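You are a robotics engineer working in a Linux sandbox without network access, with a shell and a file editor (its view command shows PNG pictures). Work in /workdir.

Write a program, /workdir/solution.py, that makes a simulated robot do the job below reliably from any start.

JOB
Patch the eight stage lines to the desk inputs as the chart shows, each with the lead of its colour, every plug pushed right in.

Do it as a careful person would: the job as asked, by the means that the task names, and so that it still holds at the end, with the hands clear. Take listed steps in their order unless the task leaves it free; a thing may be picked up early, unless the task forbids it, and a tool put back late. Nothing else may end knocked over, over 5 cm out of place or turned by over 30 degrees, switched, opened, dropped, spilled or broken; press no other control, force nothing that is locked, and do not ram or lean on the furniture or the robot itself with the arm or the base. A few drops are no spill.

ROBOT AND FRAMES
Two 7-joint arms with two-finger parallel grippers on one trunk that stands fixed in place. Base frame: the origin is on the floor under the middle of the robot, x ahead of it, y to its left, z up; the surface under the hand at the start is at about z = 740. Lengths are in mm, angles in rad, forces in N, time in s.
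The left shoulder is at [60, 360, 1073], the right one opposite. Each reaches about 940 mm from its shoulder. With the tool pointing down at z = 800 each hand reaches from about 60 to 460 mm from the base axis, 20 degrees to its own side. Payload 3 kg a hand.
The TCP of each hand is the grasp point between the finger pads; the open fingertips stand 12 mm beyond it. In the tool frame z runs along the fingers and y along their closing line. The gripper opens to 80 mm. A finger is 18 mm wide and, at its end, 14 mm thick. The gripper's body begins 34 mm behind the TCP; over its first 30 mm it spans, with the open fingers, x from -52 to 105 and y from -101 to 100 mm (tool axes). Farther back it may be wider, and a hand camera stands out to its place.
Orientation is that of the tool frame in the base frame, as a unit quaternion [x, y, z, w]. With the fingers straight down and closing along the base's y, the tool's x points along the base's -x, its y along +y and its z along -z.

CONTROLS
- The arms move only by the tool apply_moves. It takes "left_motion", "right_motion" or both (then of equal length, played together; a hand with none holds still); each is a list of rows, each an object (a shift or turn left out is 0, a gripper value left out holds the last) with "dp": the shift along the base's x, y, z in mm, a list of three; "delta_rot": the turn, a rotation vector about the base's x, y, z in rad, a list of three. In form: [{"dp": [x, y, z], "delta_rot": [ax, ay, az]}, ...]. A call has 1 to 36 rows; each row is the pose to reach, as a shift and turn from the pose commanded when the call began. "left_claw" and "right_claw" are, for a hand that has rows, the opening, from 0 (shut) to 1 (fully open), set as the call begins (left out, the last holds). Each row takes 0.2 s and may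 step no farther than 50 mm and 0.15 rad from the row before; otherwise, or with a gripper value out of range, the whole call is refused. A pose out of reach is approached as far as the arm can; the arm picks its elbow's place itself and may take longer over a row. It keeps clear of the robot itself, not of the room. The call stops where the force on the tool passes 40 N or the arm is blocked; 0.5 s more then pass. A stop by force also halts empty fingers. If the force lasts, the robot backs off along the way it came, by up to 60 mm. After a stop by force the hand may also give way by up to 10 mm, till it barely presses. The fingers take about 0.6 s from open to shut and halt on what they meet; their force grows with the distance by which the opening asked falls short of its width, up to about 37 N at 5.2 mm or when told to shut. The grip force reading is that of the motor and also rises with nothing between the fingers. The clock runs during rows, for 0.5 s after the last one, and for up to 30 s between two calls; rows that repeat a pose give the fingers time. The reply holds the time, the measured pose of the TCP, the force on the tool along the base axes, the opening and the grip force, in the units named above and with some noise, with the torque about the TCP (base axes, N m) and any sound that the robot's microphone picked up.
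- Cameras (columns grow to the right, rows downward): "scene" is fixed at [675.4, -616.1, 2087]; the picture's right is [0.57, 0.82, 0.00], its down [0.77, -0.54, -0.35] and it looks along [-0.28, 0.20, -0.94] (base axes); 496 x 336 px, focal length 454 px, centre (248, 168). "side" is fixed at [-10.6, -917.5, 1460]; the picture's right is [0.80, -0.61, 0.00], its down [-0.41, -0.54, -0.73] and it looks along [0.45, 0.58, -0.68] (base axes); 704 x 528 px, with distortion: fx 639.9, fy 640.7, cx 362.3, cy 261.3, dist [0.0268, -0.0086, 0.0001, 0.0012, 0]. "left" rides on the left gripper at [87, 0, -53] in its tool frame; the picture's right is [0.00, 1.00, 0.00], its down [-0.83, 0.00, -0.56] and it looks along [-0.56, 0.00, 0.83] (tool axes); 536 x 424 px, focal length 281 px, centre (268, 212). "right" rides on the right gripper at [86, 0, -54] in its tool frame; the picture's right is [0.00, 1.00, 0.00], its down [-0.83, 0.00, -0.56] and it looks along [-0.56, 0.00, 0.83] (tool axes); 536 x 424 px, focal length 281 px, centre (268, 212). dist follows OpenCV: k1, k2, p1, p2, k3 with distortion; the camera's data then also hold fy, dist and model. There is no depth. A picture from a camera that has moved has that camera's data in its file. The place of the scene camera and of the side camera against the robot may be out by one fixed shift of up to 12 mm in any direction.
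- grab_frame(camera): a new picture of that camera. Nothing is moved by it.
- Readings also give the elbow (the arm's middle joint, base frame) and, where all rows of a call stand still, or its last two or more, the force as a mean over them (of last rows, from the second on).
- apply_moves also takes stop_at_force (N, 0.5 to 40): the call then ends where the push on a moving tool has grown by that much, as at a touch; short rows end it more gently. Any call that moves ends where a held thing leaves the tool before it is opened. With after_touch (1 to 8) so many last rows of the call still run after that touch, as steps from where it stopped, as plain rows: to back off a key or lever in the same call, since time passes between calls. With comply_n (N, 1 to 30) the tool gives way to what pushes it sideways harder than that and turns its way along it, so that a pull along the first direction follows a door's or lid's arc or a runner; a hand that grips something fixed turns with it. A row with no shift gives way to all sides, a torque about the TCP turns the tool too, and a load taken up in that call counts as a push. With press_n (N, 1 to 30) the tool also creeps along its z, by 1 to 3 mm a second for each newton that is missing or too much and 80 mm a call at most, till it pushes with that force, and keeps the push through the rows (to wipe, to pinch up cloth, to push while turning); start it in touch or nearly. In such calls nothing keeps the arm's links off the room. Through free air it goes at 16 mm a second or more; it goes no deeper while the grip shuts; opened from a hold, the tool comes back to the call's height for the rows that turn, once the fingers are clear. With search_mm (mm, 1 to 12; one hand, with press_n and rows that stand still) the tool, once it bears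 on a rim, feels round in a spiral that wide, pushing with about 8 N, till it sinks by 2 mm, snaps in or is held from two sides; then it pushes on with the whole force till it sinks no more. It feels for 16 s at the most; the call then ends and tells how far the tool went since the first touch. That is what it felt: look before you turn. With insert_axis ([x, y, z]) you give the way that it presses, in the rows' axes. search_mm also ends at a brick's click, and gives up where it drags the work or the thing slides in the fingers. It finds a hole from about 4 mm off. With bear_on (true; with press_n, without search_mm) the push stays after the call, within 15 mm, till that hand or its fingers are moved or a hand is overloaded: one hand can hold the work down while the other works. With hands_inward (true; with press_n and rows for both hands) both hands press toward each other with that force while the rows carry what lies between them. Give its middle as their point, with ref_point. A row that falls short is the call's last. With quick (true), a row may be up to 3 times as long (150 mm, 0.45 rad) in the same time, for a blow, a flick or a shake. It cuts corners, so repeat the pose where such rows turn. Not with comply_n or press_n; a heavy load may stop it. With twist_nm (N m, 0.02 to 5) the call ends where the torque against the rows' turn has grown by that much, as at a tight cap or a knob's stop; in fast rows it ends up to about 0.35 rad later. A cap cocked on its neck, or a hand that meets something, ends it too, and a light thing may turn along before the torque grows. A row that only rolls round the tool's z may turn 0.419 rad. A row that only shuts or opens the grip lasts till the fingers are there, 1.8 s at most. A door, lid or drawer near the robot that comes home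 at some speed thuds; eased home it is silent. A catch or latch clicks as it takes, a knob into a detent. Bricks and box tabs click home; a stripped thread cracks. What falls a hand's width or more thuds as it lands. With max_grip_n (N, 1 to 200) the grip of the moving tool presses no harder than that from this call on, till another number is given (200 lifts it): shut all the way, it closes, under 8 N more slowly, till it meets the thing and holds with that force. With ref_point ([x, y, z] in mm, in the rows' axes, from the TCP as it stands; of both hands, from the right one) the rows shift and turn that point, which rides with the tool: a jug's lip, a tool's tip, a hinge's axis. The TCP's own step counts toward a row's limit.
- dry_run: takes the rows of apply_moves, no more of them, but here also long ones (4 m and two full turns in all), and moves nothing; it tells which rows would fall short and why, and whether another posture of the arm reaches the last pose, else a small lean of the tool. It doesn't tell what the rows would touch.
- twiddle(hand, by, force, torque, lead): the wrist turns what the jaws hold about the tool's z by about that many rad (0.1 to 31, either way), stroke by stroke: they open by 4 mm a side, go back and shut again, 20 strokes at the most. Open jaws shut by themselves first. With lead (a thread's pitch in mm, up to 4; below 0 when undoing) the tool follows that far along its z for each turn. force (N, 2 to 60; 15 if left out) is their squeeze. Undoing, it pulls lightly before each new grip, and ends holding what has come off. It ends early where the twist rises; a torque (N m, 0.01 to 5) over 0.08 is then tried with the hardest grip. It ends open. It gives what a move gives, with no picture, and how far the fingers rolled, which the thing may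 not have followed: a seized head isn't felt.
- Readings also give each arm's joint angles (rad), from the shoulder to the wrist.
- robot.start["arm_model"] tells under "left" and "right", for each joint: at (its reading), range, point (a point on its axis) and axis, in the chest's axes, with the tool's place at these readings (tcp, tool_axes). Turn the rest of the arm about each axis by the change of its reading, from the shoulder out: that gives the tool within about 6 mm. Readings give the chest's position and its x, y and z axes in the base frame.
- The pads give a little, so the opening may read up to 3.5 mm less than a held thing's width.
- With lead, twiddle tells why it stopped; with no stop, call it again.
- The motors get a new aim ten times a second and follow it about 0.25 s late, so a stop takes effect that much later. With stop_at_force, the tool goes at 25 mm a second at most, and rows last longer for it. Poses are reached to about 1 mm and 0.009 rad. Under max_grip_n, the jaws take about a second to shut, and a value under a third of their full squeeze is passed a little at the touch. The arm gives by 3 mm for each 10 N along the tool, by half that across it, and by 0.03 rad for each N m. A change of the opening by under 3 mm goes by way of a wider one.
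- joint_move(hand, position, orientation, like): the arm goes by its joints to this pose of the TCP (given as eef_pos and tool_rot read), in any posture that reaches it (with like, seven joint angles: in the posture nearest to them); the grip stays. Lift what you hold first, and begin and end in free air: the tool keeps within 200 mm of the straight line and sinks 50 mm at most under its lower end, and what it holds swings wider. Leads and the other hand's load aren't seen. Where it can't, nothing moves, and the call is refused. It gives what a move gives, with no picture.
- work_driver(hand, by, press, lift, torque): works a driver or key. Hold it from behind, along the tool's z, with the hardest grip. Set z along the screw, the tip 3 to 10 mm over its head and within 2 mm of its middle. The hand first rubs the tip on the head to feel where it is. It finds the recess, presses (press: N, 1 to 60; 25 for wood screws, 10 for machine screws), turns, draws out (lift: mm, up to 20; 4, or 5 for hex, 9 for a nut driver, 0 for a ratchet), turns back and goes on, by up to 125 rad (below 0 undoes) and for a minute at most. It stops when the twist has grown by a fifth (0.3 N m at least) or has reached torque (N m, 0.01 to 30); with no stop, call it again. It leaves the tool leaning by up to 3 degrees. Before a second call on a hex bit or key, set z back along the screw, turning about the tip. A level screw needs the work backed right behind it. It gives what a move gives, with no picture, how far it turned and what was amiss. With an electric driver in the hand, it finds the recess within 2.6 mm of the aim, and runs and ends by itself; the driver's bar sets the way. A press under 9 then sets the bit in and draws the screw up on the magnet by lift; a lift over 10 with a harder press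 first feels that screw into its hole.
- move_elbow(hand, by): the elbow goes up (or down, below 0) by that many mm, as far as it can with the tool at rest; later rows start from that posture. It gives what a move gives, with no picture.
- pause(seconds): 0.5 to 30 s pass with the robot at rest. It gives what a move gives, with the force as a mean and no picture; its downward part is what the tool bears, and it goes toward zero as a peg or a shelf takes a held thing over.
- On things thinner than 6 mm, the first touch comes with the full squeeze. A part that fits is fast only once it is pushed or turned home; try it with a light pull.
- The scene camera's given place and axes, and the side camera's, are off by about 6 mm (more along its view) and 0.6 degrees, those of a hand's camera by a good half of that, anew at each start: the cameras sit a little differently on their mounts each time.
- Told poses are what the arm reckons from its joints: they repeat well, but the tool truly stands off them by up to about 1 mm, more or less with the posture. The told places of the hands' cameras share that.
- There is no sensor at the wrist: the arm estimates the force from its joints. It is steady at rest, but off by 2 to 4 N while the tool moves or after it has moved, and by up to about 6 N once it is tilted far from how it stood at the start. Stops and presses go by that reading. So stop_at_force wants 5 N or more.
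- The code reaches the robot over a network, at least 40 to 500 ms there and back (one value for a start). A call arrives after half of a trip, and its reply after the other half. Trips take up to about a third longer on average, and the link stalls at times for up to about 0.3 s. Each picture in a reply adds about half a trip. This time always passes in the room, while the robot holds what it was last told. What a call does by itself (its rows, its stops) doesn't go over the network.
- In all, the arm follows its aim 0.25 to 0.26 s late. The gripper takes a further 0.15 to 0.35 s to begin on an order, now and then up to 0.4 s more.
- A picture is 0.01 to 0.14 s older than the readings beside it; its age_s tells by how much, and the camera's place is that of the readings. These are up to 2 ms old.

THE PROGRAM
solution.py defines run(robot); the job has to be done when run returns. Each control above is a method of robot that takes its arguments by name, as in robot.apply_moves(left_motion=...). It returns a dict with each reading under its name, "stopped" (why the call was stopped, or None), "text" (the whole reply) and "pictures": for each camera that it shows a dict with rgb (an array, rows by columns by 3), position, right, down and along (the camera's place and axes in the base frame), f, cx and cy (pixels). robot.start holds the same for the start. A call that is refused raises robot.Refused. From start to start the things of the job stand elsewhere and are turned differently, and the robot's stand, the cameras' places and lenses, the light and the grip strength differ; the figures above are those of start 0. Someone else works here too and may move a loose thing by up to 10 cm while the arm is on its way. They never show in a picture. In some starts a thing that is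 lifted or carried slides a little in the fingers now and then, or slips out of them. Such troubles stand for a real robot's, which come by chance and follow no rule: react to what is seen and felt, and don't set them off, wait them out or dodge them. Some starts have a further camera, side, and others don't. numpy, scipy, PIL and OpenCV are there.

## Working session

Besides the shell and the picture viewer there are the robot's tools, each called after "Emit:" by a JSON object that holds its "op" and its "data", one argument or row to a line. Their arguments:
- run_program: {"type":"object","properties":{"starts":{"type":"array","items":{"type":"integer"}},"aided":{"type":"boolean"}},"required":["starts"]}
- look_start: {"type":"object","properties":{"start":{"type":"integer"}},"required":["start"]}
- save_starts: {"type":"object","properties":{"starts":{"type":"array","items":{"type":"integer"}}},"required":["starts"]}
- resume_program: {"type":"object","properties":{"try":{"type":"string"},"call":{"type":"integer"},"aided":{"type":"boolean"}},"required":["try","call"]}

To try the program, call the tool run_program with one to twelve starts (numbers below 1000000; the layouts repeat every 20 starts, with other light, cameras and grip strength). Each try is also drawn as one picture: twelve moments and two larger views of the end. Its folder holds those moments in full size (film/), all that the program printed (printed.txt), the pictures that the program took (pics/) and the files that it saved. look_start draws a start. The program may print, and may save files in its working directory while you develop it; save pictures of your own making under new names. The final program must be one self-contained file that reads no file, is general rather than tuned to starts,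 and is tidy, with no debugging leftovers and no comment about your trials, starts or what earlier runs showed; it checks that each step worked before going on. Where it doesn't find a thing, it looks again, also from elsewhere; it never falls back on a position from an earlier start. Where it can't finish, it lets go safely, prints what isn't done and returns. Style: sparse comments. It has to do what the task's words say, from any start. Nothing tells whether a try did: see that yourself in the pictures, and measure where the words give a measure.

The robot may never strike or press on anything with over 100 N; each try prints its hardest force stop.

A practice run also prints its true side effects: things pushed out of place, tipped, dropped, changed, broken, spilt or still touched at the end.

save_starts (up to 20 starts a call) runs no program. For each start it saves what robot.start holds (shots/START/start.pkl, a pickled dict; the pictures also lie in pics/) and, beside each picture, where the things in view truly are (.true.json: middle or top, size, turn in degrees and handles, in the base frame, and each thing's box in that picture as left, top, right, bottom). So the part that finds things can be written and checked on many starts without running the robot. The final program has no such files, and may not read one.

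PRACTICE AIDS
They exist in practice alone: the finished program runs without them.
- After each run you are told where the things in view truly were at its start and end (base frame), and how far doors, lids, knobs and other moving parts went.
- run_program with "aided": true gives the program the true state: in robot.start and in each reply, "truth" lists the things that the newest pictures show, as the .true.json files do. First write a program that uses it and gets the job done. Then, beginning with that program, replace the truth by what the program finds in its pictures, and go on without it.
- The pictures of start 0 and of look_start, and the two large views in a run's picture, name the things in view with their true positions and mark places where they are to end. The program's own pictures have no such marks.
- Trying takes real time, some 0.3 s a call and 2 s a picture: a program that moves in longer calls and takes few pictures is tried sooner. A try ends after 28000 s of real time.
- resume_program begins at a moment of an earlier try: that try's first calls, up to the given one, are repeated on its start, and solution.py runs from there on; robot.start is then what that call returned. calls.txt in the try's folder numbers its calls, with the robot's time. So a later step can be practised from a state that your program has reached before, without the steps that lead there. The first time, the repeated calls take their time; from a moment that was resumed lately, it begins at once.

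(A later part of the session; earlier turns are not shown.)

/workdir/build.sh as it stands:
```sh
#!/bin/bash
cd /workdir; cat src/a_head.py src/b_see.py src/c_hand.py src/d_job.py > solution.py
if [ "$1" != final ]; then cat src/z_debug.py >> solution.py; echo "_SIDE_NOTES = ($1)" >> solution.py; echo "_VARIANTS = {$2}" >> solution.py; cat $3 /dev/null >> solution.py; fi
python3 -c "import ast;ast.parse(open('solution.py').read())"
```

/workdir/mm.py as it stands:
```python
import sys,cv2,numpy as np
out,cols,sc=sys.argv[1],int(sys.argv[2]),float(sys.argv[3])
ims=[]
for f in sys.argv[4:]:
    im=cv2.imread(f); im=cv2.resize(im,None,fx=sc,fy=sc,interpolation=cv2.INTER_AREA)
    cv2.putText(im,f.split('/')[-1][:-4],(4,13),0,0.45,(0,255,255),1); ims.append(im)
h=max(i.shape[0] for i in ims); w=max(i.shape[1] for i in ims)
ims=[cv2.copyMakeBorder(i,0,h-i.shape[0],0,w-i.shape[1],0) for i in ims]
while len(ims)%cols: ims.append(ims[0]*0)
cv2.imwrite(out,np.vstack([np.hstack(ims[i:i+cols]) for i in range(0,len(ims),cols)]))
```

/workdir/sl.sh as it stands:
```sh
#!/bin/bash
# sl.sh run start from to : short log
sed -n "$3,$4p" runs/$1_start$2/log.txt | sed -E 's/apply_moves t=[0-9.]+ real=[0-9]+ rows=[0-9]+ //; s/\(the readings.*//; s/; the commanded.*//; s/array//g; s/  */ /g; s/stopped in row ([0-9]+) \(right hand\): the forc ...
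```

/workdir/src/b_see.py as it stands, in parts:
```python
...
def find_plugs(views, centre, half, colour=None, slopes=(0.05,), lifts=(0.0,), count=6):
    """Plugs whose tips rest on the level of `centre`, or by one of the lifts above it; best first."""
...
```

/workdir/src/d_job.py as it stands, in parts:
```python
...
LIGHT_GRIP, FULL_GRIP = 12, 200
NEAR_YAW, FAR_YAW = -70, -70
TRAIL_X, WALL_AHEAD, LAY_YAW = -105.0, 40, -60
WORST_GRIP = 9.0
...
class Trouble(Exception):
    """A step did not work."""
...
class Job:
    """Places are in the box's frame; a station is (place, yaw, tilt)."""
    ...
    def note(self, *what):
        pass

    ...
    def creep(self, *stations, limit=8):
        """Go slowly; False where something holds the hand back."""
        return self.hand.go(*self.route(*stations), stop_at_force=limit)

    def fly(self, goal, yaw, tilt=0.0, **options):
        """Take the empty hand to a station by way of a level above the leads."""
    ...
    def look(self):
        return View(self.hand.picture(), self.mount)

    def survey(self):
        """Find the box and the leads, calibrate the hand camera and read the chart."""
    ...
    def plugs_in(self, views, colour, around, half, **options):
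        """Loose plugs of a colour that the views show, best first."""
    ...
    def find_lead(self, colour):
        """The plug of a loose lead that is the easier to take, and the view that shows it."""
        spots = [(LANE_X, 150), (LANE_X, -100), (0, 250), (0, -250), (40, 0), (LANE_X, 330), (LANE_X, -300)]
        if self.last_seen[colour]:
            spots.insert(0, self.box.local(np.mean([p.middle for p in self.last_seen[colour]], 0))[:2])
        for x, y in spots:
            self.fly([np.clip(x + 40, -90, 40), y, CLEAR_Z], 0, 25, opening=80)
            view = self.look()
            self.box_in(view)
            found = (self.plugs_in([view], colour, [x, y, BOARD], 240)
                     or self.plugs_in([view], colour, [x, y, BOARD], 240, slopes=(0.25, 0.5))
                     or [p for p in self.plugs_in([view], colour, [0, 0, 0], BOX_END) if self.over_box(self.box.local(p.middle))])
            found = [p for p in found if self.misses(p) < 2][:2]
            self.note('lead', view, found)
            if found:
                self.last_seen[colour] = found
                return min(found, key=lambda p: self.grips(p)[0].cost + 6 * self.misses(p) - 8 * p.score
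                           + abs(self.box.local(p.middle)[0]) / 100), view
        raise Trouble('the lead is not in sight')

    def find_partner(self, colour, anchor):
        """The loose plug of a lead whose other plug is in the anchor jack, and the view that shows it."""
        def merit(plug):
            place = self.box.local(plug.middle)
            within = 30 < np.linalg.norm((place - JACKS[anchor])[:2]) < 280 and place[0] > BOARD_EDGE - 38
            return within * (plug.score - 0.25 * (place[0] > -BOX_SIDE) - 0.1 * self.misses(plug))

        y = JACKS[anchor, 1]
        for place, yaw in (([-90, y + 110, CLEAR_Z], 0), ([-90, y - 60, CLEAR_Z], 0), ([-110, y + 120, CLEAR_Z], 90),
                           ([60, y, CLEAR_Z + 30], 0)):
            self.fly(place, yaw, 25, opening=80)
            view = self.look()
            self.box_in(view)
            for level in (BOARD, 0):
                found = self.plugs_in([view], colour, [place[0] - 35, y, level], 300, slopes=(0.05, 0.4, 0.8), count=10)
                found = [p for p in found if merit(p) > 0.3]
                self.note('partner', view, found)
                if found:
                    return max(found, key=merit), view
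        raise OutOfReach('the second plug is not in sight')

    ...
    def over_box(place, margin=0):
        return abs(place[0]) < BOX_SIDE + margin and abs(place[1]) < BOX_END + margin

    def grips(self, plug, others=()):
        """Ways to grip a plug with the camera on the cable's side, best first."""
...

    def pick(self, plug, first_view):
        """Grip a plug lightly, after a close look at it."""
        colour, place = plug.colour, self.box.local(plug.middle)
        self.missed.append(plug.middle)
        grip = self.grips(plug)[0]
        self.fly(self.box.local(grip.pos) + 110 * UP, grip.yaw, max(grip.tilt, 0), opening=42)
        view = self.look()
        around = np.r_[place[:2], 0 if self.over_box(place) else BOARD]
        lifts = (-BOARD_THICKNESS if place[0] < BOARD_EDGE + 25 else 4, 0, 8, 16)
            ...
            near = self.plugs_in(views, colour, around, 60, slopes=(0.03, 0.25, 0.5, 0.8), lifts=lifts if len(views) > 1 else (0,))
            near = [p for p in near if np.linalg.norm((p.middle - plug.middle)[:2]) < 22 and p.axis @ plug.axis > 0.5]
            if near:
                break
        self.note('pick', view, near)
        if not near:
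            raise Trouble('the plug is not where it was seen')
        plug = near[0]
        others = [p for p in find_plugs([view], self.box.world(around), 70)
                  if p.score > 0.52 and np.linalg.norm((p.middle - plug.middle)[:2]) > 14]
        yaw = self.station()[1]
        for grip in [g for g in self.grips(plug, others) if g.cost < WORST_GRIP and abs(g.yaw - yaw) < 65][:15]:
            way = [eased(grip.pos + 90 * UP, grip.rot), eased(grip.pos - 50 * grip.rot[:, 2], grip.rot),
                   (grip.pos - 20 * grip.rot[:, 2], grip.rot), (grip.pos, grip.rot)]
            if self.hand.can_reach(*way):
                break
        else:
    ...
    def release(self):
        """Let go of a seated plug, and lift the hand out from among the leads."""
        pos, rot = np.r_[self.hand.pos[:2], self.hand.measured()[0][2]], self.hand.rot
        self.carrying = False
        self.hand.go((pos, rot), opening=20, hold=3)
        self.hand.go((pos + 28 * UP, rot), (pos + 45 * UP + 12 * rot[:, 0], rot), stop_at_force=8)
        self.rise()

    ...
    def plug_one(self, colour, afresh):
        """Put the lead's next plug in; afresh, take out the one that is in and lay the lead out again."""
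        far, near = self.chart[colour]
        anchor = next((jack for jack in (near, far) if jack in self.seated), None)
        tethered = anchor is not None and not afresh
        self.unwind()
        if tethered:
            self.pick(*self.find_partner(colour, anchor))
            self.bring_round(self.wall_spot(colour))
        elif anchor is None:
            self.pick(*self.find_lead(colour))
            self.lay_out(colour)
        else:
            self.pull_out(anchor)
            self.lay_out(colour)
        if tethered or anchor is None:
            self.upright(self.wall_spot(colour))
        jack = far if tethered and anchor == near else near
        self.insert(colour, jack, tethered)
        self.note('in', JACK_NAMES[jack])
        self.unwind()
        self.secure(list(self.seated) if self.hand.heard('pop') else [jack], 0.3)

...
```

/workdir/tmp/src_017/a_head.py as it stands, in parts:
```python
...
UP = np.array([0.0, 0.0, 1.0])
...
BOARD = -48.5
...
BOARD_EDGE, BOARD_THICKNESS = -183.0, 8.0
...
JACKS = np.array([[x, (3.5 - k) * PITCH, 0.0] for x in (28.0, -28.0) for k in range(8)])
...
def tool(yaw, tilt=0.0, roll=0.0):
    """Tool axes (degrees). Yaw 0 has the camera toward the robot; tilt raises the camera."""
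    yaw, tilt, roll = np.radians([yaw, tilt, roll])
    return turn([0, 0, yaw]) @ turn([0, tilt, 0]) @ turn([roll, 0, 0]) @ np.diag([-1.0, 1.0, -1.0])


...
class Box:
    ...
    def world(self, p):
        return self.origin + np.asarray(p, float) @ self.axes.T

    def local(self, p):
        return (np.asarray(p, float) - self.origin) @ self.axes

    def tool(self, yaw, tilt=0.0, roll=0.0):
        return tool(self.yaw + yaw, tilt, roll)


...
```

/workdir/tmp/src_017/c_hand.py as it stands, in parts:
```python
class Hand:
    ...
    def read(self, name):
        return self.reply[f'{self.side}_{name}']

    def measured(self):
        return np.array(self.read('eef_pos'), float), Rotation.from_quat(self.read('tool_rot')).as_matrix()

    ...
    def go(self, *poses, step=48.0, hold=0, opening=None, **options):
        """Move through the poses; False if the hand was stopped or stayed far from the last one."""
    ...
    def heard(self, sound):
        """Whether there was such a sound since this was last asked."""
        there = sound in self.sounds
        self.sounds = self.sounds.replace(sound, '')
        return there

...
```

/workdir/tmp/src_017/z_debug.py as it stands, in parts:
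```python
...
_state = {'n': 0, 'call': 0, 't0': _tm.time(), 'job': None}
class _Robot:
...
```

```bash
cd /workdir; python3 - <<'E'
s=open('src/d_job.py').read()
def rep(a,b):
    global s
    assert s.count(a)==1,a
    s=s.replace(a,b)
rep("TRAIL_X, WALL_AHEAD, LAY_YAW = -105.0, 40, -60","TRAIL_X, WALL_AHEAD, LAY_YAW = -120.0, 40, -60")
rep('''"""The plug of a loose lead that is the easier to take, and the view that shows it."""''','''"""The plug of a loose lead that is the easier to take."""''')
rep("+ abs(self.box.local(p.middle)[0]) / 100), view","+ abs(self.box.local(p.middle)[0]) / 100)")
rep('''is in the anchor jack, and the view that shows it."""''','''is in the anchor jack."""''')
rep("return max(found, key=merit), view","return max(found, key=merit)")
rep("slopes=(0.05, 0.4, 0.8), count=10)","slopes=(0.05, 0.4, 0.8), count=8)")
rep("self.pick(*self.find_partner(colour, anchor))","self.pick(self.find_partner(colour, anchor))")
rep("self.pick(*self.find_lead(colour))","self.pick(self.find_lead(colour))")
a=s.index("    def pick(self"); b=s.index("        others = [p for p in find_plugs([view]")
s=s[:a]+'''    def pick(self, plug):
        """Grip a plug lightly, after a close look from its side and one along it."""
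        colour, place = plug.colour, self.box.local(plug.middle)
        self.missed.append(plug.middle)
        grip = self.grips(plug)[0]
        above = self.box.local(grip.pos) + 115 * UP
        self.fly(above, grip.yaw - np.copysign(75, grip.yaw), -5, opening=42)
        side = self.look()
        self.note('side', side, [])
        if not self.creep((above, grip.yaw, np.clip(grip.tilt, 0, 15)), limit=10):
            raise Trouble('the hand met something above the plug')
        view = self.look()
        around = np.r_[place[:2], 0 if self.over_box(place) else BOARD]
        lifts = (-BOARD_THICKNESS, 0, 10) if place[0] < BOARD_EDGE + 25 else (0, 10)
        for views in ([side, view], [view], [side]):
            near = self.plugs_in(views, colour, around, 60, slopes=(0, 0.14, 0.3, 0.55, 0.8),
                                 lifts=lifts if len(views) > 1 else (0,), count=4)
            near = [p for p in near if np.linalg.norm((p.middle - plug.middle)[:2]) < 22 and p.axis @ plug.axis > 0.5]
            if near:
                break
        self.note('pick', view, near)
        if not near:
            raise Trouble('the plug is not where it was seen')
        plug = near[0]
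'''+s[b:]
open('src/d_job.py','w').write(s)
E
cat > tmp/x4.py <<'E'


def _z():
    return [(t['centre'][2], t['tilt']) for t in _state.get('truth', []) if t['name'] == 'blue plug' and t['centre'][2] > 785]


def _ramp(self, start, rot, steps, limit=34, after=0):
    h = self.hand
    out = []
    for d in steps:
        h.go((start - d * UP, rot), hold=1)
        p = h.measured()[0]
        snap = h.heard('snap')
        out.append(f"{self.box.local(p)[2]:.1f}/{h.read('force')[2]:.0f}/w{h.read('gripper_width'):.0f}" + ('*' if snap else ''))
        if (snap and not after) or h.read('force')[2] > limit or h.reply['stopped']:
            break
    self.look()
    print('RAMP', ' '.join(out), _z(), h.read('force'), file=_log)


def _push(self, mouth, rot, colour, jack):
    h = self.hand
    print('GRASP', h.read('grasp_force'), file=_log)
    h.go((mouth - 22 * UP, rot), step=4)
    _ramp(self, mouth, rot, np.arange(25, 46, 1.0))
    base = self.box.world(JACKS[jack])
    r = self.box.tool(-70)
    for off in ((0, 0), (1.5, 0), (-1.5, 0), (0, 1.5), (0, -1.5)):
        h.go(opening=20, hold=3)
        h.go((base + 30.5 * UP, r), hold=1)
        h.go(opening=0, max_grip_n=FULL_GRIP, hold=4)
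        h.go((base + 42 * UP, r), step=3, hold=1)
        at = base + r @ [*off, 0]
        h.go((at + 37 * UP, r), step=3, hold=1)
        print('OFF', off, h.heard('pop'), h.read('grasp_force'), file=_log)
        _ramp(self, at + 37 * UP, r, np.arange(2, 22, 1.0))
    for opening in (0, 7):
        h.go(opening=20, hold=3)
        h.go((base + 30.5 * UP, r), hold=1)
        h.go(opening=0, max_grip_n=FULL_GRIP, hold=4)
        h.go((base + 42 * UP, r), step=3, hold=1)
        h.go((base + 35.5 * UP, r), step=3, hold=1)
        h.go(opening=20, hold=3)
        h.go((base + 53 * UP, r), hold=1)
        h.go(opening=opening, hold=4)
        self.note('boot', self.look(), [])
        print('BOOT', opening, h.heard('pop'), h.heard('snap'), h.read('gripper_width'), _z(), file=_log)
        _ramp(self, base + 53 * UP, r, np.arange(1.5, 30, 1.5), limit=35, after=1)
        h.go((np.r_[h.pos[:2], h.measured()[0][2]], r))
    self.seated[jack] = colour
    self.release()


Job.push_home = _push


def run(robot):
    job = Job(_Robot(robot))
    job.survey()
    job.plug_one('blue', False)
E
./build.sh "" "" tmp/x4.py; python3 mock.py 016_start0 | tail -5
```

```text
Traceback (most recent call last):
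  File "/workdir/mock.py", line 34, in <module>
    g={}; exec(compile(open('/workdir/solution.py').read(),'/workdir/solution.py','exec'),g); g['run'](M())
                                                                                              ~~~~~~~~^^^^^
  File "/workdir/solution.py", line 1320, in run
    job.survey()
    ~~~~~~~~~~^^
  File "/workdir/solution.py", line 715, in survey
    raise Trouble('the chart cannot be read')
Trouble: the chart cannot be read
```

Emit:
{"op": "run_program", "data": {
  "starts": [20,22,27,24],
  "aided": true
}}

```text
start 20: the program ran to its end; ended at 307 s after 241 calls; force stops 1, the hardest at 40 N; side effects: none; picture: runs/019_start20/film.png
truly, at the start (base frame, mm): red patch lead middle [325.0, -631.0, 752.0]; red plug middle [306.0, -534.0, 756.0], turned 0.0 degrees; red plug middle [344.0, -534.0, 756.0], turned -180.0 degrees; orange patch lead middle [481.0, 4.0, 752.0]; orange plug middle [462.0, -92.0, 756.0], turned -179.0 degrees; orange plug middle [500.0, -92.0, 756.0], turned -1.0 degrees; green patch lead middle [560.0, -631.0, 752.0]; green plug middle [540.0, -534.0, 756.0], turned -2.0 degrees; green plug middle [578.0, -534.0, 756.0], turned -1.0 degrees; purple patch lead middle [404.0, -631.0, 752.0]; purple plug middle [384.0, -534.0, 756.0], turned -180.0 degrees; purple plug middle [422.0, -534.0, 756.0], turned 0.0 degrees; blue patch lead middle [559.0, 4.0, 752.0]; blue plug middle [540.0, -92.0, 756.0], turned 0.0 degrees; blue plug middle [578.0, -92.0, 756.0], turned -180.0 degrees; yellow patch lead middle [325.0, 5.0, 752.0]
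truly, at the end (base frame, mm): red patch lead middle [325.0, -631.0, 752.0]; red plug middle [306.0, -534.0, 756.0], turned -1.0 degrees; red plug middle [345.0, -534.0, 756.0], turned -180.0 degrees; orange patch lead middle [481.0, 5.0, 752.0]; orange plug middle [462.0, -92.0, 756.0], turned 11.0 degrees; orange plug middle [500.0, -92.0, 756.0], turned 179.0 degrees; green patch lead middle [560.0, -631.0, 752.0]; green plug middle [540.0, -534.0, 756.0], turned 2.0 degrees; green plug middle [578.0, -534.0, 756.0], turned 0.0 degrees; purple patch lead middle [404.0, -630.0, 752.0]; purple plug middle [384.0, -533.0, 756.0], turned -1.0 degrees; purple plug middle [422.0, -533.0, 756.0], turned -173.0 degrees; blue patch lead middle [376.0, -361.0, 785.0]; blue plug middle [435.0, -399.0, 803.0], turned -54.0 degrees; blue plug middle [344.0, -234.0, 756.0], turned -169.0 degrees; yellow patch lead middle [325.0, 5.0, 752.0]

start 22: the program ran to its end; ended at 292 s after 235 calls; force stops 0; side effects: none; picture: runs/019_start22/film.png
truly, at the start (base frame, mm): red patch lead middle [323.0, -638.0, 752.0]; red plug middle [304.0, -541.0, 756.0], turned 0.0 degrees; red plug middle [342.0, -541.0, 756.0], turned -180.0 degrees; orange patch lead middle [478.0, -2.0, 752.0]; orange plug middle [460.0, -99.0, 756.0], turned -179.0 degrees; orange plug middle [498.0, -99.0, 756.0], turned -1.0 degrees; green patch lead middle [558.0, -637.0, 752.0]; green plug middle [538.0, -541.0, 756.0], turned -2.0 degrees; green plug middle [576.0, -541.0, 756.0], turned -1.0 degrees; purple patch lead middle [402.0, -638.0, 752.0]; purple plug middle [382.0, -541.0, 756.0], turned -180.0 degrees; purple plug middle [420.0, -541.0, 756.0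], turned 0.0 degrees; blue patch lead middle [557.0, -2.0, 752.0]; blue plug middle [538.0, -99.0, 756.0], turned 0.0 degrees; blue plug middle [576.0, -99.0, 756.0], turned -180.0 degrees; yellow patch lead middle [322.0, -2.0, 752.0]
truly, at the end (base frame, mm): red patch lead middle [323.0, -638.0, 752.0]; red plug middle [304.0, -541.0, 756.0], turned -30.0 degrees; red plug middle [342.0, -541.0, 756.0], turned 0.0 degrees; orange patch lead middle [478.0, -2.0, 752.0]; orange plug middle [460.0, -99.0, 756.0], turned 0.0 degrees; orange plug middle [498.0, -99.0, 756.0], turned -177.0 degrees; green patch lead middle [558.0, -638.0, 752.0]; green plug middle [538.0, -541.0, 756.0], turned -179.0 degrees; green plug middle [576.0, -541.0, 756.0], turned -2.0 degrees; purple patch lead middle [402.0, -638.0, 752.0]; purple plug middle [382.0, -541.0, 756.0], turned -180.0 degrees; purple plug middle [420.0, -541.0, 756.0], turned 0.0 degrees; blue patch lead middle [379.0, -355.0, 786.0]; blue plug middle [431.0, -405.0, 803.0], turned -84.0 degrees; blue plug middle [328.0, -227.0, 756.0], turned -156.0 degrees; yellow patch lead middle [322.0, -3.0, 752.0]

start 27: the program ran to its end; ended at 338 s after 246 calls; force stops 1, the hardest at 40 N; side effects: none; picture: runs/019_start27/film.png
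truly, at the start (base frame, mm): red patch lead middle [373.0, -538.0, 752.0]; red plug middle [354.0, -441.0, 756.0], turned 0.0 degrees; red plug middle [392.0, -441.0, 756.0], turned -180.0 degrees; orange patch lead middle [528.0, 98.0, 752.0]; orange plug middle [510.0, 1.0, 756.0], turned -179.0 degrees; orange plug middle [548.0, 1.0, 756.0], turned -1.0 degrees; green patch lead middle [608.0, -537.0, 752.0]; green plug middle [588.0, -441.0, 756.0], turned -2.0 degrees; green plug middle [626.0, -441.0, 756.0], turned -1.0 degrees; purple patch lead middle [452.0, -537.0, 752.0]; purple plug middle [432.0, -441.0, 756.0], turned -180.0 degrees; purple plug middle [470.0, -441.0, 756.0], turned 0.0 degrees; blue patch lead middle [607.0, 98.0, 752.0]; blue plug middle [588.0, 1.0, 756.0], turned 0.0 degrees; blue plug middle [626.0, 1.0, 756.0], turned -180.0 degrees; yellow patch lead middle [372.0, 98.0, 752.0]
truly, at the end (base frame, mm): red patch lead middle [373.0, -538.0, 752.0]; red plug middle [355.0, -441.0, 756.0], turned -180.0 degrees; red plug middle [393.0, -441.0, 756.0], turned -180.0 degrees; orange patch lead middle [528.0, 98.0, 752.0]; orange plug middle [510.0, 1.0, 756.0], turned -6.0 degrees; orange plug middle [548.0, 1.0, 756.0], turned -174.0 degrees; green patch lead middle [608.0, -537.0, 752.0]; green plug middle [589.0, -441.0, 756.0], turned 0.0 degrees; green plug middle [626.0, -441.0, 756.0], turned 1.0 degrees; purple patch lead middle [452.0, -537.0, 752.0]; purple plug middle [432.0, -441.0, 756.0], turned 174.0 degrees; purple plug middle [470.0, -441.0, 756.0], turned 0.0 degrees; blue patch lead middle [434.0, -276.0, 786.0]; blue plug middle [482.0, -306.0, 803.0], turned -55.0 degrees; blue plug middle [390.0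, -153.0, 756.0], turned -161.0 degrees; yellow patch lead middle [372.0, 98.0, 752.0]

start 24: the program ran to its end; ended at 296 s after 242 calls; force stops 0; side effects: none; picture: runs/019_start24/film.png
truly, at the start (base frame, mm): red patch lead middle [373.0, -488.0, 752.0]; red plug middle [354.0, -391.0, 756.0], turned 0.0 degrees; red plug middle [392.0, -391.0, 756.0], turned -180.0 degrees; orange patch lead middle [528.0, 148.0, 752.0]; orange plug middle [510.0, 51.0, 756.0], turned -179.0 degrees; orange plug middle [548.0, 51.0, 756.0], turned -1.0 degrees; green patch lead middle [608.0, -487.0, 752.0]; green plug middle [588.0, -391.0, 756.0], turned -2.0 degrees; green plug middle [626.0, -391.0, 756.0], turned -1.0 degrees; purple patch lead middle [452.0, -487.0, 752.0]; purple plug middle [432.0, -391.0, 756.0], turned -180.0 degrees; purple plug middle [470.0, -391.0, 756.0], turned 0.0 degrees; blue patch lead middle [607.0, 148.0, 752.0]; blue plug middle [588.0, 51.0, 756.0], turned 0.0 degrees; blue plug middle [626.0, 51.0, 756.0], turned -180.0 degrees; yellow patch lead middle [372.0, 148.0, 752.0]
truly, at the end (base frame, mm): red patch lead middle [373.0, -488.0, 752.0]; red plug middle [354.0, -391.0, 756.0], turned -7.0 degrees; red plug middle [392.0, -391.0, 756.0], turned -175.0 degrees; orange patch lead middle [528.0, 148.0, 752.0]; orange plug middle [510.0, 51.0, 756.0], turned -179.0 degrees; orange plug middle [548.0, 51.0, 756.0], turned 4.0 degrees; green patch lead middle [608.0, -487.0, 752.0]; green plug middle [588.0, -391.0, 756.0], turned -1.0 degrees; green plug middle [626.0, -390.0, 756.0], turned -177.0 degrees; purple patch lead middle [452.0, -487.0, 752.0]; purple plug middle [432.0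, -391.0, 756.0], turned -21.0 degrees; purple plug middle [470.0, -391.0, 756.0], turned -174.0 degrees; blue patch lead middle [432.0, -213.0, 786.0]; blue plug middle [482.0, -255.0, 803.0], turned -85.0 degrees; blue plug middle [385.0, -85.0, 756.0], turned -159.0 degrees; yellow patch lead middle [372.0, 148.0, 752.0]
```

```bash
cd /workdir; for s in 20 22 27 24; do echo "== $s"; grep -E "^(RAMP|OFF|BOOT|GRASP|n0.*pick|entered)" runs/019_start$s/log.txt | cut -c1-330; done
```

```text
== 20
n003_pick [('blue', array([ 77., 234., -41.]), 'hd', -90, 'sl', -1, 0.62)]
entered 11.6
GRASP 30.3
RAMP 46.0/12/w13 45.7/13/w13 43.8/10/w13 42.8/11/w13 42.1/11/w13 41.0/11/w13 39.7/11/w13 39.0/12/w13 37.8/12/w13 36.8/11/w13* [(804.0, 1)] [-3.7, -2.4, 11.2]
OFF (0, 0) False 30.2
RAMP 37.1/8/w13 36.8/10/w13 35.0/8/w13 34.4/8/w13 32.9/9/w13 32.4/9/w13 30.8/7/w13 30.3/9/w13 29.2/9/w13 28.1/9/w13 27.3/9/w13 26.6/11/w13 26.6/14/w13 26.6/18/w13 26.5/21/w13 26.5/25/w13 26.5/29/w13 26.5/33/w13 26.4/36/w13 [(803.0, 1)] [-9.4, 2.6, 36.4]
OFF (1.5, 0) False 30.1
RAMP 31.5/10/w13 29.8/8/w13 29.0/8/w13 27.6/8/w13 26.9/8/w13 26.1/8/w13 24.2/8/w13 23.9/8/w13 22.6/8/w13 22.2/8/w13 21.6/11/w13 21.6/13/w13 21.6/17/w13 21.6/21/w13 21.5/24/w13 21.5/28/w13 21.5/31/w13 20.6/32/w13 20.2/33/w13 18.1/31/w13 [(803.0, 1)] [-4.9, 1.1, 31.0]
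OFF (-1.5, 0) True 29.9
RAMP 36.1/1/w13 35.5/0/w13 35.2/4/w13 35.2/4/w13 34.7/8/w13 34.2/10/w13 33.7/12/w13 33.0/14/w13 32.8/16/w13 32.5/18/w13 31.0/20/w13 30.5/20/w13 30.0/22/w13 29.7/23/w13 28.9/25/w13 28.6/26/w13 27.9/29/w13 27.6/30/w13 27.2/33/w13 26.9/34/w13 [(816.0, 7)] [-6.3, 7.3, 34.3]
OFF (0, 1.5) False 29.6
RAMP 35.9/2/w13 34.4/2/w13 34.0/2/w13 32.7/2/w13 31.8/2/w13 31.2/3/w13 30.7/5/w13 29.6/4/w13 28.8/4/w13 27.7/5/w13 27.1/5/w13 26.1/6/w13 24.9/8/w13 24.9/12/w13 24.6/14/w13 24.5/15/w13 23.7/16/w13 23.0/18/w13 22.3/19/w13 20.9/17/w13 [(812.0, 2)] [-5.7, -3.6, 17.1]
OFF (0, -1.5) False 30.0
RAMP 35.9/2/w13 34.9/2/w13 34.4/4/w13 34.3/5/w13 33.4/7/w13 33.0/9/w13 32.1/12/w13 30.8/9/w13 30.4/9/w13 29.1/9/w13 27.9/9/w13 26.5/9/w13 26.5/9/w13 25.2/9/w13 24.3/9/w13 22.6/9/w13* [(804.0, 1)] [0.1, 1.4, 9.2]
BOOT 0 False False 12.5 [(811.0, 1)]
RAMP 50.3/3/w12 49.9/6/w12 48.4/8/w12 46.9/10/w12 45.5/9/w12 44.3/10/w12 42.0/10/w12 41.9/11/w12 41.6/18/w12 41.5/22/w12 40.3/22/w12 38.5/22/w12 38.2/26/w12 38.1/30/w12 38.1/6/w12 [(803.0, 1)] [-4.1, 2.3, 6.3]
BOOT 7 False False 12.7 [(816.0, 1)]
RAMP 50.9/-2/w13 50.5/1/w13 49.1/2/w13 47.6/2/w13 46.2/2/w13 44.7/3/w13 43.7/5/w13 42.7/8/w13 42.1/10/w13 39.6/9/w13 38.8/9/w13 36.9/9/w13 35.3/8/w13 33.8/8/w13 32.6/8/w13* 31.6/13/w13 31.6/17/w13 31.6/25/w13 31.5/29/w13 [(803.0, 0)] [-6.5, 1.9, 29.2]
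== 22
n003_pick [('blue', array([ 78., 234., -41.]), 'hd', -90, 'sl', -1, 0.59)]
entered 11.0
GRASP 20.2
RAMP 41.2/11/w13 39.2/9/w13 38.8/9/w13 37.2/9/w13 36.5/9/w13 35.4/10/w13 34.7/10/w13 33.1/10/w13 32.7/10/w13* [(804.0, 1)] [0.2, -0.5, 9.9]
OFF (0, 0) False 19.8
RAMP 34.8/10/w13 33.8/10/w13 33.8/10/w13 32.3/10/w13 31.1/10/w13 29.8/11/w13 28.4/10/w13 28.1/11/w13 27.4/12/w13 27.4/15/w13 27.4/19/w13 27.4/23/w13 27.3/27/w13 27.3/30/w13 27.3/34/w13 27.2/38/w13 [(803.0, 1)] [-2.3, 4.1, 37.8]
OFF (1.5, 0) False 20.4
RAMP 38.7/2/w13 33.9/6/w13 33.6/7/w13 32.9/9/w13 32.4/11/w13 31.9/12/w13 30.5/10/w13 29.4/10/w13 28.4/9/w13 27.6/10/w13 26.5/10/w13 25.3/9/w13 24.4/10/w13 23.6/11/w13 22.0/10/w13 22.0/12/w13 21.9/17/w13 21.9/20/w13 21.9/24/w13 21.5/26/w13 [(803.0, 1)] [-0.3, -0.1, 26.0]
OFF (-1.5, 0) True 20.5
RAMP 39.1/6/w13 38.3/7/w13 37.6/7/w13 36.7/7/w13 35.9/10/w13 35.5/13/w13 35.4/14/w13 34.6/15/w13 34.0/18/w13 33.3/20/w13 32.0/18/w13 30.6/17/w13 30.1/17/w13 28.7/17/w13 27.7/17/w13 27.0/16/w13 25.7/16/w13 25.3/16/w13 23.6/16/w13* [(804.0, 2)] [-3.7, 3.8, 15.5]
OFF (0, 1.5) True 19.7
RAMP 34.6/3/w13 34.2/4/w13 33.5/6/w13 33.2/8/w13 32.5/10/w13 32.1/12/w13 32.0/13/w13 30.1/10/w13 28.4/10/w13 27.6/10/w13 26.7/10/w13 26.1/10/w13 25.0/10/w13 24.2/10/w13 22.8/10/w13* [(804.0, 1)] [-3.5, -1.4, 10.2]
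OFF (0, -1.5) False 20.4
RAMP 36.1/10/w13 36.0/10/w13 34.9/10/w13 33.6/11/w13 32.8/11/w13 31.5/11/w13 30.5/11/w13 29.4/10/w13 28.8/12/w13 28.8/15/w13 28.7/19/w13 27.5/19/w13 27.2/22/w13 27.2/28/w13 27.2/32/w13 27.1/36/w13 [(803.0, 1)] [-2.8, 3.9, 35.8]
BOOT 0 True False 12.8 [(822.0, 1)]
RAMP 52.3/5/w13 50.8/4/w13 49.1/3/w13 47.5/3/w13 46.2/5/w13 45.3/8/w13 44.5/10/w13 44.0/13/w13 41.1/10/w13 40.2/10/w13 38.5/10/w13 37.2/9/w13 35.7/10/w13 34.2/9/w13* 34.0/16/w13 33.2/18/w13 32.8/21/w13 32.7/29/w13 28.8/18/w13 [(803.0, 0)] [-4.1, -0.6, 17.7]
BOOT 7 False False 13.3 [(817.0, 0)]
RAMP 52.0/1/w13 50.3/3/w13 49.1/4/w13 47.6/4/w13 46.5/4/w13 44.8/5/w13 43.7/6/w13 42.8/8/w13 41.7/10/w13 41.0/13/w13 39.3/11/w13 37.5/11/w13 36.4/11/w13 34.8/10/w13 33.1/11/w13 32.0/11/w13* 30.8/12/w13 30.5/17/w13 28.4/17/w13 [(803.0, 0)] [-2.0, 0.7, 17.4]
== 27
n003_pick [('blue', array([ 78., 235., -41.]), 'hd', -90, 'sl', 1, 0.56)]
entered 11.0
GRASP 20.6
RAMP 36.1/11/w13 34.8/12/w13 34.5/12/w13 33.3/12/w13 32.0/13/w13 31.0/12/w13 30.7/12/w13 29.3/11/w13* [(803.0, 1)] [-1.2, 3.9, 10.8]
OFF (0, 0) False 21.0
RAMP 35.5/11/w13 34.5/12/w13 33.6/12/w13 32.5/12/w13 31.9/12/w13 30.3/12/w13 29.6/11/w13 28.5/11/w13 27.8/12/w13 27.5/14/w13 27.5/17/w13 27.5/20/w13 27.5/24/w13 27.4/27/w13 27.4/30/w13 27.4/33/w13 27.5/36/w13 [(803.0, 1)] [-6.4, 0.9, 36.2]
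OFF (1.5, 0) False 21.5
RAMP 39.5/4/w13 34.2/7/w13 34.1/10/w13 33.4/10/w13 32.9/11/w13 32.5/12/w13 31.5/13/w13 31.1/14/w13 29.3/11/w13 28.2/10/w13 26.8/10/w13 25.7/11/w13 25.7/11/w13 24.2/11/w13 23.1/11/w13 22.1/10/w13 21.4/10/w13 21.4/13/w13 21.4/16/w13 21.4/19/w13 [(803.0, 1)] [-2.4, -0.7, 18.6]
OFF (-1.5, 0) False 21.0
RAMP 36.6/7/w13 35.8/9/w13 35.5/10/w13 34.8/12/w13 34.4/14/w13 33.0/12/w13 32.4/13/w13 31.1/14/w13 30.7/14/w13 29.2/14/w13 28.6/14/w13 27.6/14/w13 25.9/15/w13 25.6/13/w13 24.3/14/w13 24.3/14/w13 24.3/18/w13 24.2/21/w13 24.2/24/w13 22.0/23/w13 [(803.0, 1)] [-5.6, -0.4, 22.6]
OFF (0, 1.5) False 20.7
RAMP 35.9/6/w13 35.6/8/w13 35.5/7/w13 34.6/10/w13 34.3/14/w13 32.9/12/w13 31.7/12/w13 31.6/12/w13 29.5/12/w13 28.5/10/w13 27.4/11/w13 27.4/11/w13 26.3/11/w13 25.1/10/w13 24.1/11/w13 24.1/14/w13 24.1/18/w13 24.1/21/w13 23.9/26/w13 21.9/23/w13 [(803.0, 1)] [-9.0, -4.7, 22.6]
OFF (0, -1.5) True 21.2
RAMP 36.8/4/w13 35.9/6/w13 35.5/8/w13 35.4/8/w13 34.6/11/w13 34.4/13/w13 33.0/11/w13 31.1/10/w13 30.6/11/w13 29.6/12/w13 28.6/12/w13 27.4/12/w13 26.6/11/w13 25.5/13/w13 24.6/13/w13* [(804.0, 1)] [1.6, 0.1, 13.3]
BOOT 0 True False 12.4 [(816.0, 0)]
RAMP 52.0/3/w12 51.5/5/w12 50.3/10/w12 49.6/13/w12 48.3/10/w13 46.2/10/w13 45.2/9/w12 43.6/8/w13 42.1/10/w13 40.6/10/w12* 39.5/11/w12 39.4/19/w12 38.9/20/w13 38.8/25/w13 38.7/28/w13 38.6/35/w13 38.8/7/w13 [(803.0, 1)] [-1.8, 0.8, 6.6]
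BOOT 7 False False 13.3 [(817.0, 1)]
RAMP 51.1/2/w13 50.6/3/w13 49.4/4/w13 48.0/4/w13 46.2/4/w13 45.3/4/w13 43.7/4/w13 42.9/7/w13 42.1/10/w13 41.1/12/w13 39.8/9/w13 38.2/11/w13 36.5/10/w13 35.0/11/w13 33.6/12/w13 32.5/11/w13* 31.0/13/w13 30.9/19/w13 29.7/17/w13 [(803.0, 1)] [-2.9, 1.2, 17.3]
== 24
n003_pick [('blue', array([ 77., 235., -40.]), 'hd', -90, 'sl', -1, 0.59)]
entered 12.2
GRASP 21.0
RAMP 43.2/9/w13 43.1/9/w13 42.6/10/w13 41.3/8/w13 39.4/8/w13 39.4/8/w13 38.2/8/w13 36.9/8/w13 35.7/8/w13 34.3/8/w13 34.2/8/w13 32.9/8/w13* [(803.0, 1)] [-2.1, 0.0, 8.2]
OFF (0, 0) False 20.4
RAMP 35.5/9/w13 34.0/9/w13 33.1/10/w13 32.6/9/w13 31.4/9/w13 30.5/8/w13 29.6/8/w13 28.6/9/w13 27.8/10/w13 27.8/14/w13 27.7/17/w13 27.6/21/w13 26.6/20/w13 26.6/21/w13 25.8/24/w13 24.4/24/w13 24.4/24/w13 23.5/26/w13 23.4/27/w13 21.8/26/w13 [(803.0, 1)] [-2.5, 0.1, 26.5]
OFF (1.5, 0) False 20.9
RAMP 39.5/2/w13 34.8/5/w13 34.3/6/w13 34.1/8/w13 33.5/9/w13 33.2/10/w13 30.9/8/w13 29.9/8/w13 28.8/7/w13 27.7/6/w13 26.7/8/w13 25.9/7/w13 24.5/7/w13 23.7/8/w13 22.9/8/w13 22.9/12/w13 22.9/15/w13 22.8/18/w13 22.8/22/w13 22.5/24/w13 [(803.0, 0)] [-1.7, -0.3, 24.3]
OFF (-1.5, 0) True 20.5
RAMP 36.2/4/w13 35.9/6/w13 35.2/8/w13 34.9/9/w13 34.3/11/w13 33.9/12/w13 33.3/13/w13 31.7/11/w13 30.4/12/w13 29.7/12/w13 28.6/12/w13 27.8/11/w13 26.1/10/w13 25.6/10/w13 24.5/10/w13* [(805.0, 1)] [-0.8, 2.3, 10.4]
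OFF (0, 1.5) False 20.3
RAMP 40.2/1/w13 34.6/6/w13 34.6/6/w13 34.3/9/w13 33.3/10/w13 32.8/11/w13 32.1/13/w13 30.8/10/w13 29.4/12/w13 29.0/12/w13 27.5/13/w13 26.5/14/w13 25.5/13/w13 24.5/11/w13 24.0/12/w13 22.5/12/w13 22.4/12/w13 22.3/16/w13 22.3/19/w13 22.2/22/w13 [(803.0, 1)] [-10.4, -3.9, 22.3]
OFF (0, -1.5) False 20.8
RAMP 35.8/4/w13 35.6/4/w13 35.3/7/w13 34.5/9/w13 34.3/10/w13 33.3/11/w13 32.8/13/w13 32.5/14/w13 31.0/12/w13 30.1/12/w13 28.9/12/w13 28.2/12/w13 27.1/12/w13 25.4/13/w13 24.8/12/w13 24.1/12/w13 23.0/12/w13 22.9/14/w13 22.9/17/w13 22.8/20/w13 [(803.0, 1)] [-0.7, 2.3, 20.4]
BOOT 0 False False 12.7 [(816.0, 1)]
RAMP 52.5/4/w12 52.1/6/w12 51.0/9/w12 50.4/11/w12 48.1/9/w12 47.0/10/w12 45.2/9/w12 44.3/9/w12 42.1/9/w12 40.9/9/w12 40.3/12/w12 40.3/16/w12 40.2/23/w12 40.1/26/w12 40.0/33/w12 40.0/37/w12 [(803.0, 1)] [-5.9, -3.2, 36.6]
BOOT 7 False False 13.2 [(818.0, 1)]
RAMP 51.2/-1/w13 50.4/-0/w13 49.4/2/w13 48.3/3/w13 46.7/3/w13 44.8/3/w13 43.3/2/w13 42.2/5/w13 41.7/7/w13 41.0/9/w13 40.0/12/w13 37.6/9/w13 36.0/8/w13 34.3/8/w13 33.2/8/w13 31.6/8/w13 30.0/8/w13* 30.0/13/w13 29.5/15/w13 [(803.0, 1)] [-0.8, -0.5, 15.1]
```

```bash
cd /workdir; n=$(grep -n "^RAMP" runs/019_start22/log.txt | head -1 | cut -d: -f1); ./sl.sh 019 22 $((n-3)) $((n+12)) | cut -c1-120; n=$(grep -n "^BOOT" runs/019_start22/log.txt | head -1 | cut -d: -f1); ./sl.sh 019 22 $((n-13)) $((n+3)) | cut -c1-120; n=$(grep -n "^OFF (-1.5" runs/019_start20/log.txt | head -1 | cut -d: -f1); ./sl.sh 019 20 $((n-9)) $((n+3)) | cut -c1-120; python3 mm.py tmp/o.png 2 1.3 runs/019_start22/n00[56]_boot.jpg runs/019_start27/n00[56]_boot.jpg
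```

```text
 #47 p=[-27.3 -85.1 34.7] F=[-0.5, 0.0, 9.9] w=13.0
 #48 p=[-27.5 -84.9 33.1] F=[-0.1, -0.4, 9.7] w=13.0
 #49 p=[-27.5 -85.1 32.7] F=[0.2, -0.5, 9.9] w=13.0 heard: snap
RAMP 41.2/11/w13 39.2/9/w13 38.8/9/w13 37.2/9/w13 36.5/9/w13 35.4/10/w13 34.7/10/w13 33.1/10/w13 32.7/10/w13* [(804.0, 1
 #51 p=[-27.4 -85.1 32.7] F=[-0.4, -0.2, 1.2] w=20.0
 #52 p=[-29.6 -84.4 28.2] F=[-0.8, -0.2, 2.3] w=20.0
 #53 p=[-28.2 -83.7 28.9] F=[3.4, 3.4, 3.6] w=13.0
 #54 p=[-28.8 -84. 36.9] F=[6.7, 2.1, -12.3] w=13.0
 #55 p=[-28.3 -84.3 36.8] F=[1.3, 4.4, 10.2] w=13.0
OFF (0, 0) False 19.8
 #56 p=[-27.9 -84.1 34.8] F=[0.9, 2.6, 9.7] w=13.0
 #57 p=[-27.7 -84.2 33.8] F=[1.3, 2.4, 10.3] w=13.0
 #58 p=[-27.7 -84.2 33.8] F=[1.0, 2.5, 10.1] w=13.0
 #59 p=[-27.7 -84. 32.3] F=[1.4, 2.0, 10.0] w=13.0
 #60 p=[-28. -84.1 31.1] F=[1.6, 2.1, 10.2] w=13.0
 #61 p=[-28.1 -84. 29.8] F=[1.5, 2.7, 10.6] w=13.0
 #163 p=[-27.9 -85.2 27.2] F=[-1.3, 3.1, 27.7] w=13.0
 #164 p=[-27.9 -85.2 27.2] F=[-2.0, 3.5, 31.9] w=13.0
 #165 p=[-27.8 -85.2 27.1] F=[-2.8, 3.9, 35.8] w=13.0
RAMP 36.1/10/w13 36.0/10/w13 34.9/10/w13 33.6/11/w13 32.8/11/w13 31.5/11/w13 30.5/11/w13 29.4/10/w13 28.8/12/w13 28.8/15
 #167 p=[-27.9 -85.2 29.1] F=[-1.9, 1.0, 1.7] w=20.0
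 #168 p=[-30.4 -85.2 19.1] F=[-1.3, 2.6, 11.5] w=20.0
 #169 p=[-28.6 -84.5 19.4] F=[5.6, 5.0, 8.8] w=13.3
 #170 p=[-29.3 -84.5 25.5] F=[6.9, 3.8, -11.5] w=13.3
 #171 p=[-29. -85.1 38. ] F=[2.7, 5.6, -1.8] w=13.3
 #172 p=[-28.7 -85. 38.5] F=[0.1, 0.8, 3.2] w=20.3
 #173 p=[-28.1 -85.8 52.9] F=[-0.1, -0.2, 1.5] w=20.3 heard: pop
 #174 p=[-28.1 -85.9 53. ] F=[-0.7, 0.0, 2.1] w=12.8
n005_boot []
BOOT 0 True False 12.8 [(822.0, 1)]
 #176 p=[-27.9 -86.4 52.3] F=[-0.9, 1.3, 4.7] w=12.8
 #177 p=[-27.9 -86.4 50.8] F=[-0.3, 0.7, 3.9] w=12.8
 #178 p=[-28. -86.1 49.1] F=[-0.8, 0.2, 3.2] w=12.8
 #99 p=[-27.5 -84.5 20.6] F=[-7.4, -0.4, 31.7] w=13.0
 #100 p=[-27.5 -84.5 20.2] F=[-5.3, 0.7, 33.1] w=13.0
 #101 p=[-27.7 -84.5 18.1] F=[-4.9, 1.1, 31.0] w=13.0
RAMP 31.5/10/w13 29.8/8/w13 29.0/8/w13 27.6/8/w13 26.9/8/w13 26.1/8/w13 24.2/8/w13 23.9/8/w13 22.6/8/w13 22.2/8/w13 21.6
 #103 p=[-27.5 -84.3 22.3] F=[-1.2, 0.6, 3.8] w=19.9
 #104 p=[-28.1 -82.8 17.8] F=[-0.1, 4.0, 12.3] w=20.2
 #105 p=[-28.5 -82.8 17.4] F=[-1.5, 4.3, 10.7] w=13.0
 #106 p=[-28.5 -84.8 37.7] F=[0.3, 2.9, -3.4] w=13.2 heard: pop
 #107 p=[-27.7 -86.2 37.7] F=[-0.4, 4.6, -1.6] w=13.2
OFF (-1.5, 0) True 29.9
 #108 p=[-27.4 -86.8 36.1] F=[-1.3, 5.1, 1.0] w=13.2
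 #109 p=[-27.5 -86.4 35.5] F=[-0.2, 3.4, 0.2] w=13.2
 #110 p=[-27.4 -86.5 35.2] F=[-1.0, 3.2, 4.2] w=13.2
```

View /workdir/tmp/o.png

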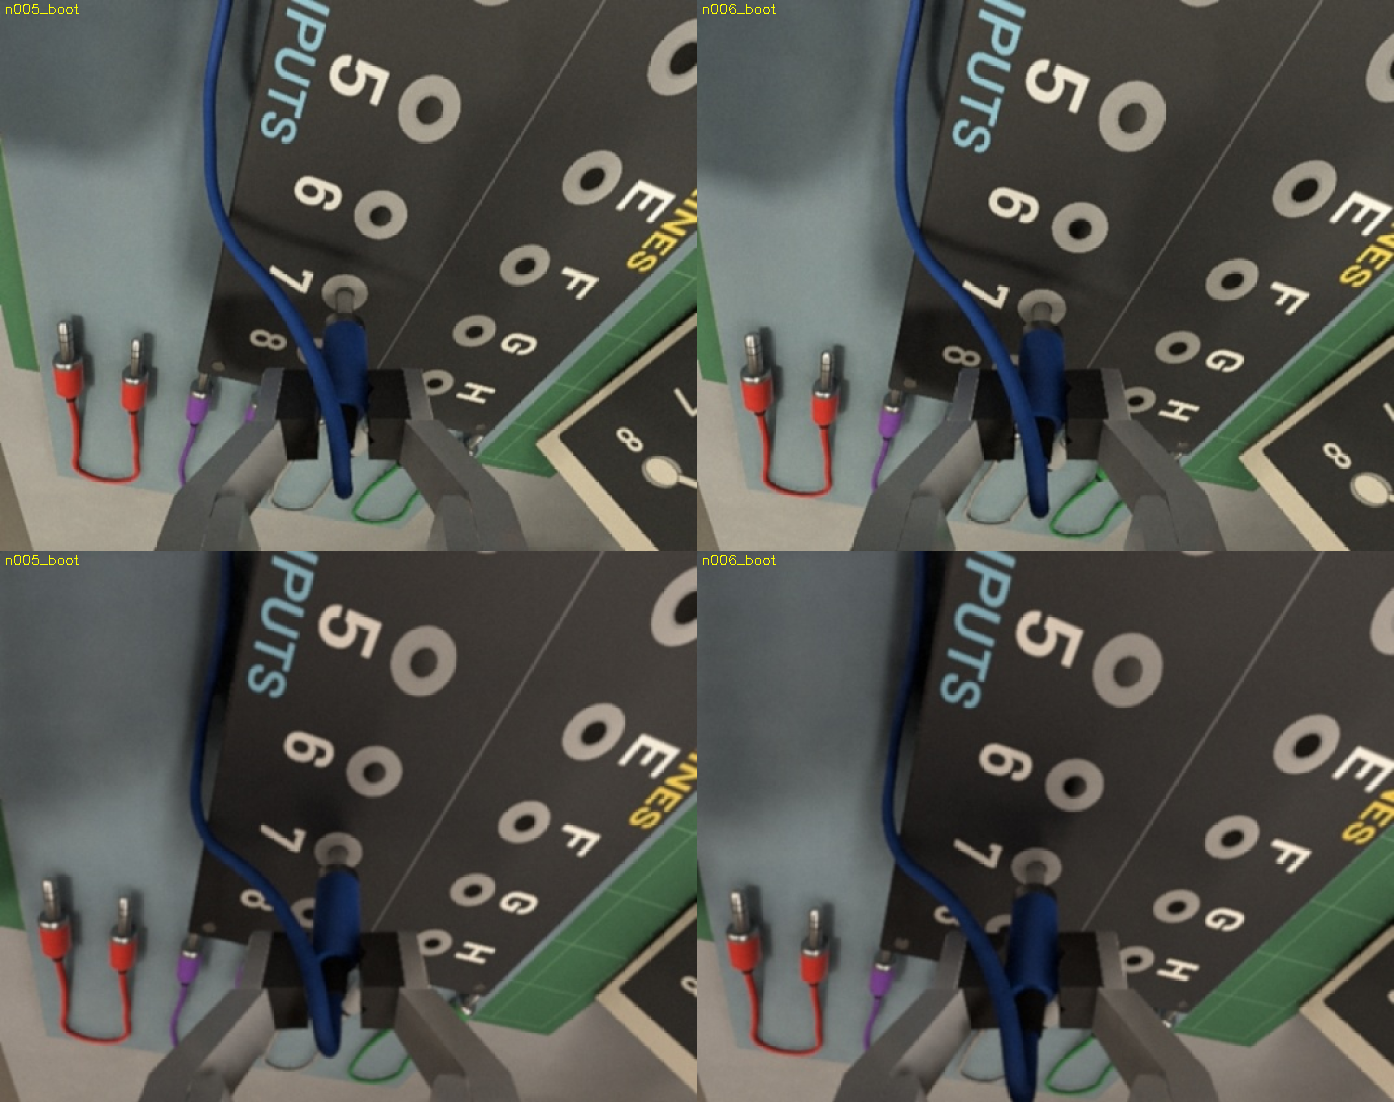

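```bash
cd /workdir; ls runs/018_start27 | grep -E "n13[4-9]|n14[0-4]" | grep jpg | tr '\n' ' '; ls runs/018_start22 | grep -E "n11[3-6]|n12[3-6]" | grep jpg | tr '\n' ' ';  python3 mm.py tmp/o.png 3 1.0 runs/018_start22/n113_held.jpg runs/018_start22/n123_held.jpg runs/018_start27/n135_held.jpg runs/018_start20/n071_held.jpg runs/018_start24/n061_held.jpg runs/018_start22/n115_inspect.jpg runs/018_start22/n125_inspect.jpg runs/018_start27/n137_inspect.jpg  runs/018_start24/n063_inspect.jpg
```

```text
n134_pick.jpg n135_held.jpg n136_side_in.jpg n137_inspect.jpg n138_inspect.jpg n139_inspect.jpg n140_inspect.jpg n141_inspect.jpg n142_inspect.jpg n143_inspect.jpg n144_inspect.jpg n113_held.jpg n114_side_in.jpg n115_inspect.jpg n116_partner.jpg n123_held.jpg n124_side_in.jpg n125_inspect.jpg n126_partner.jpg 
```

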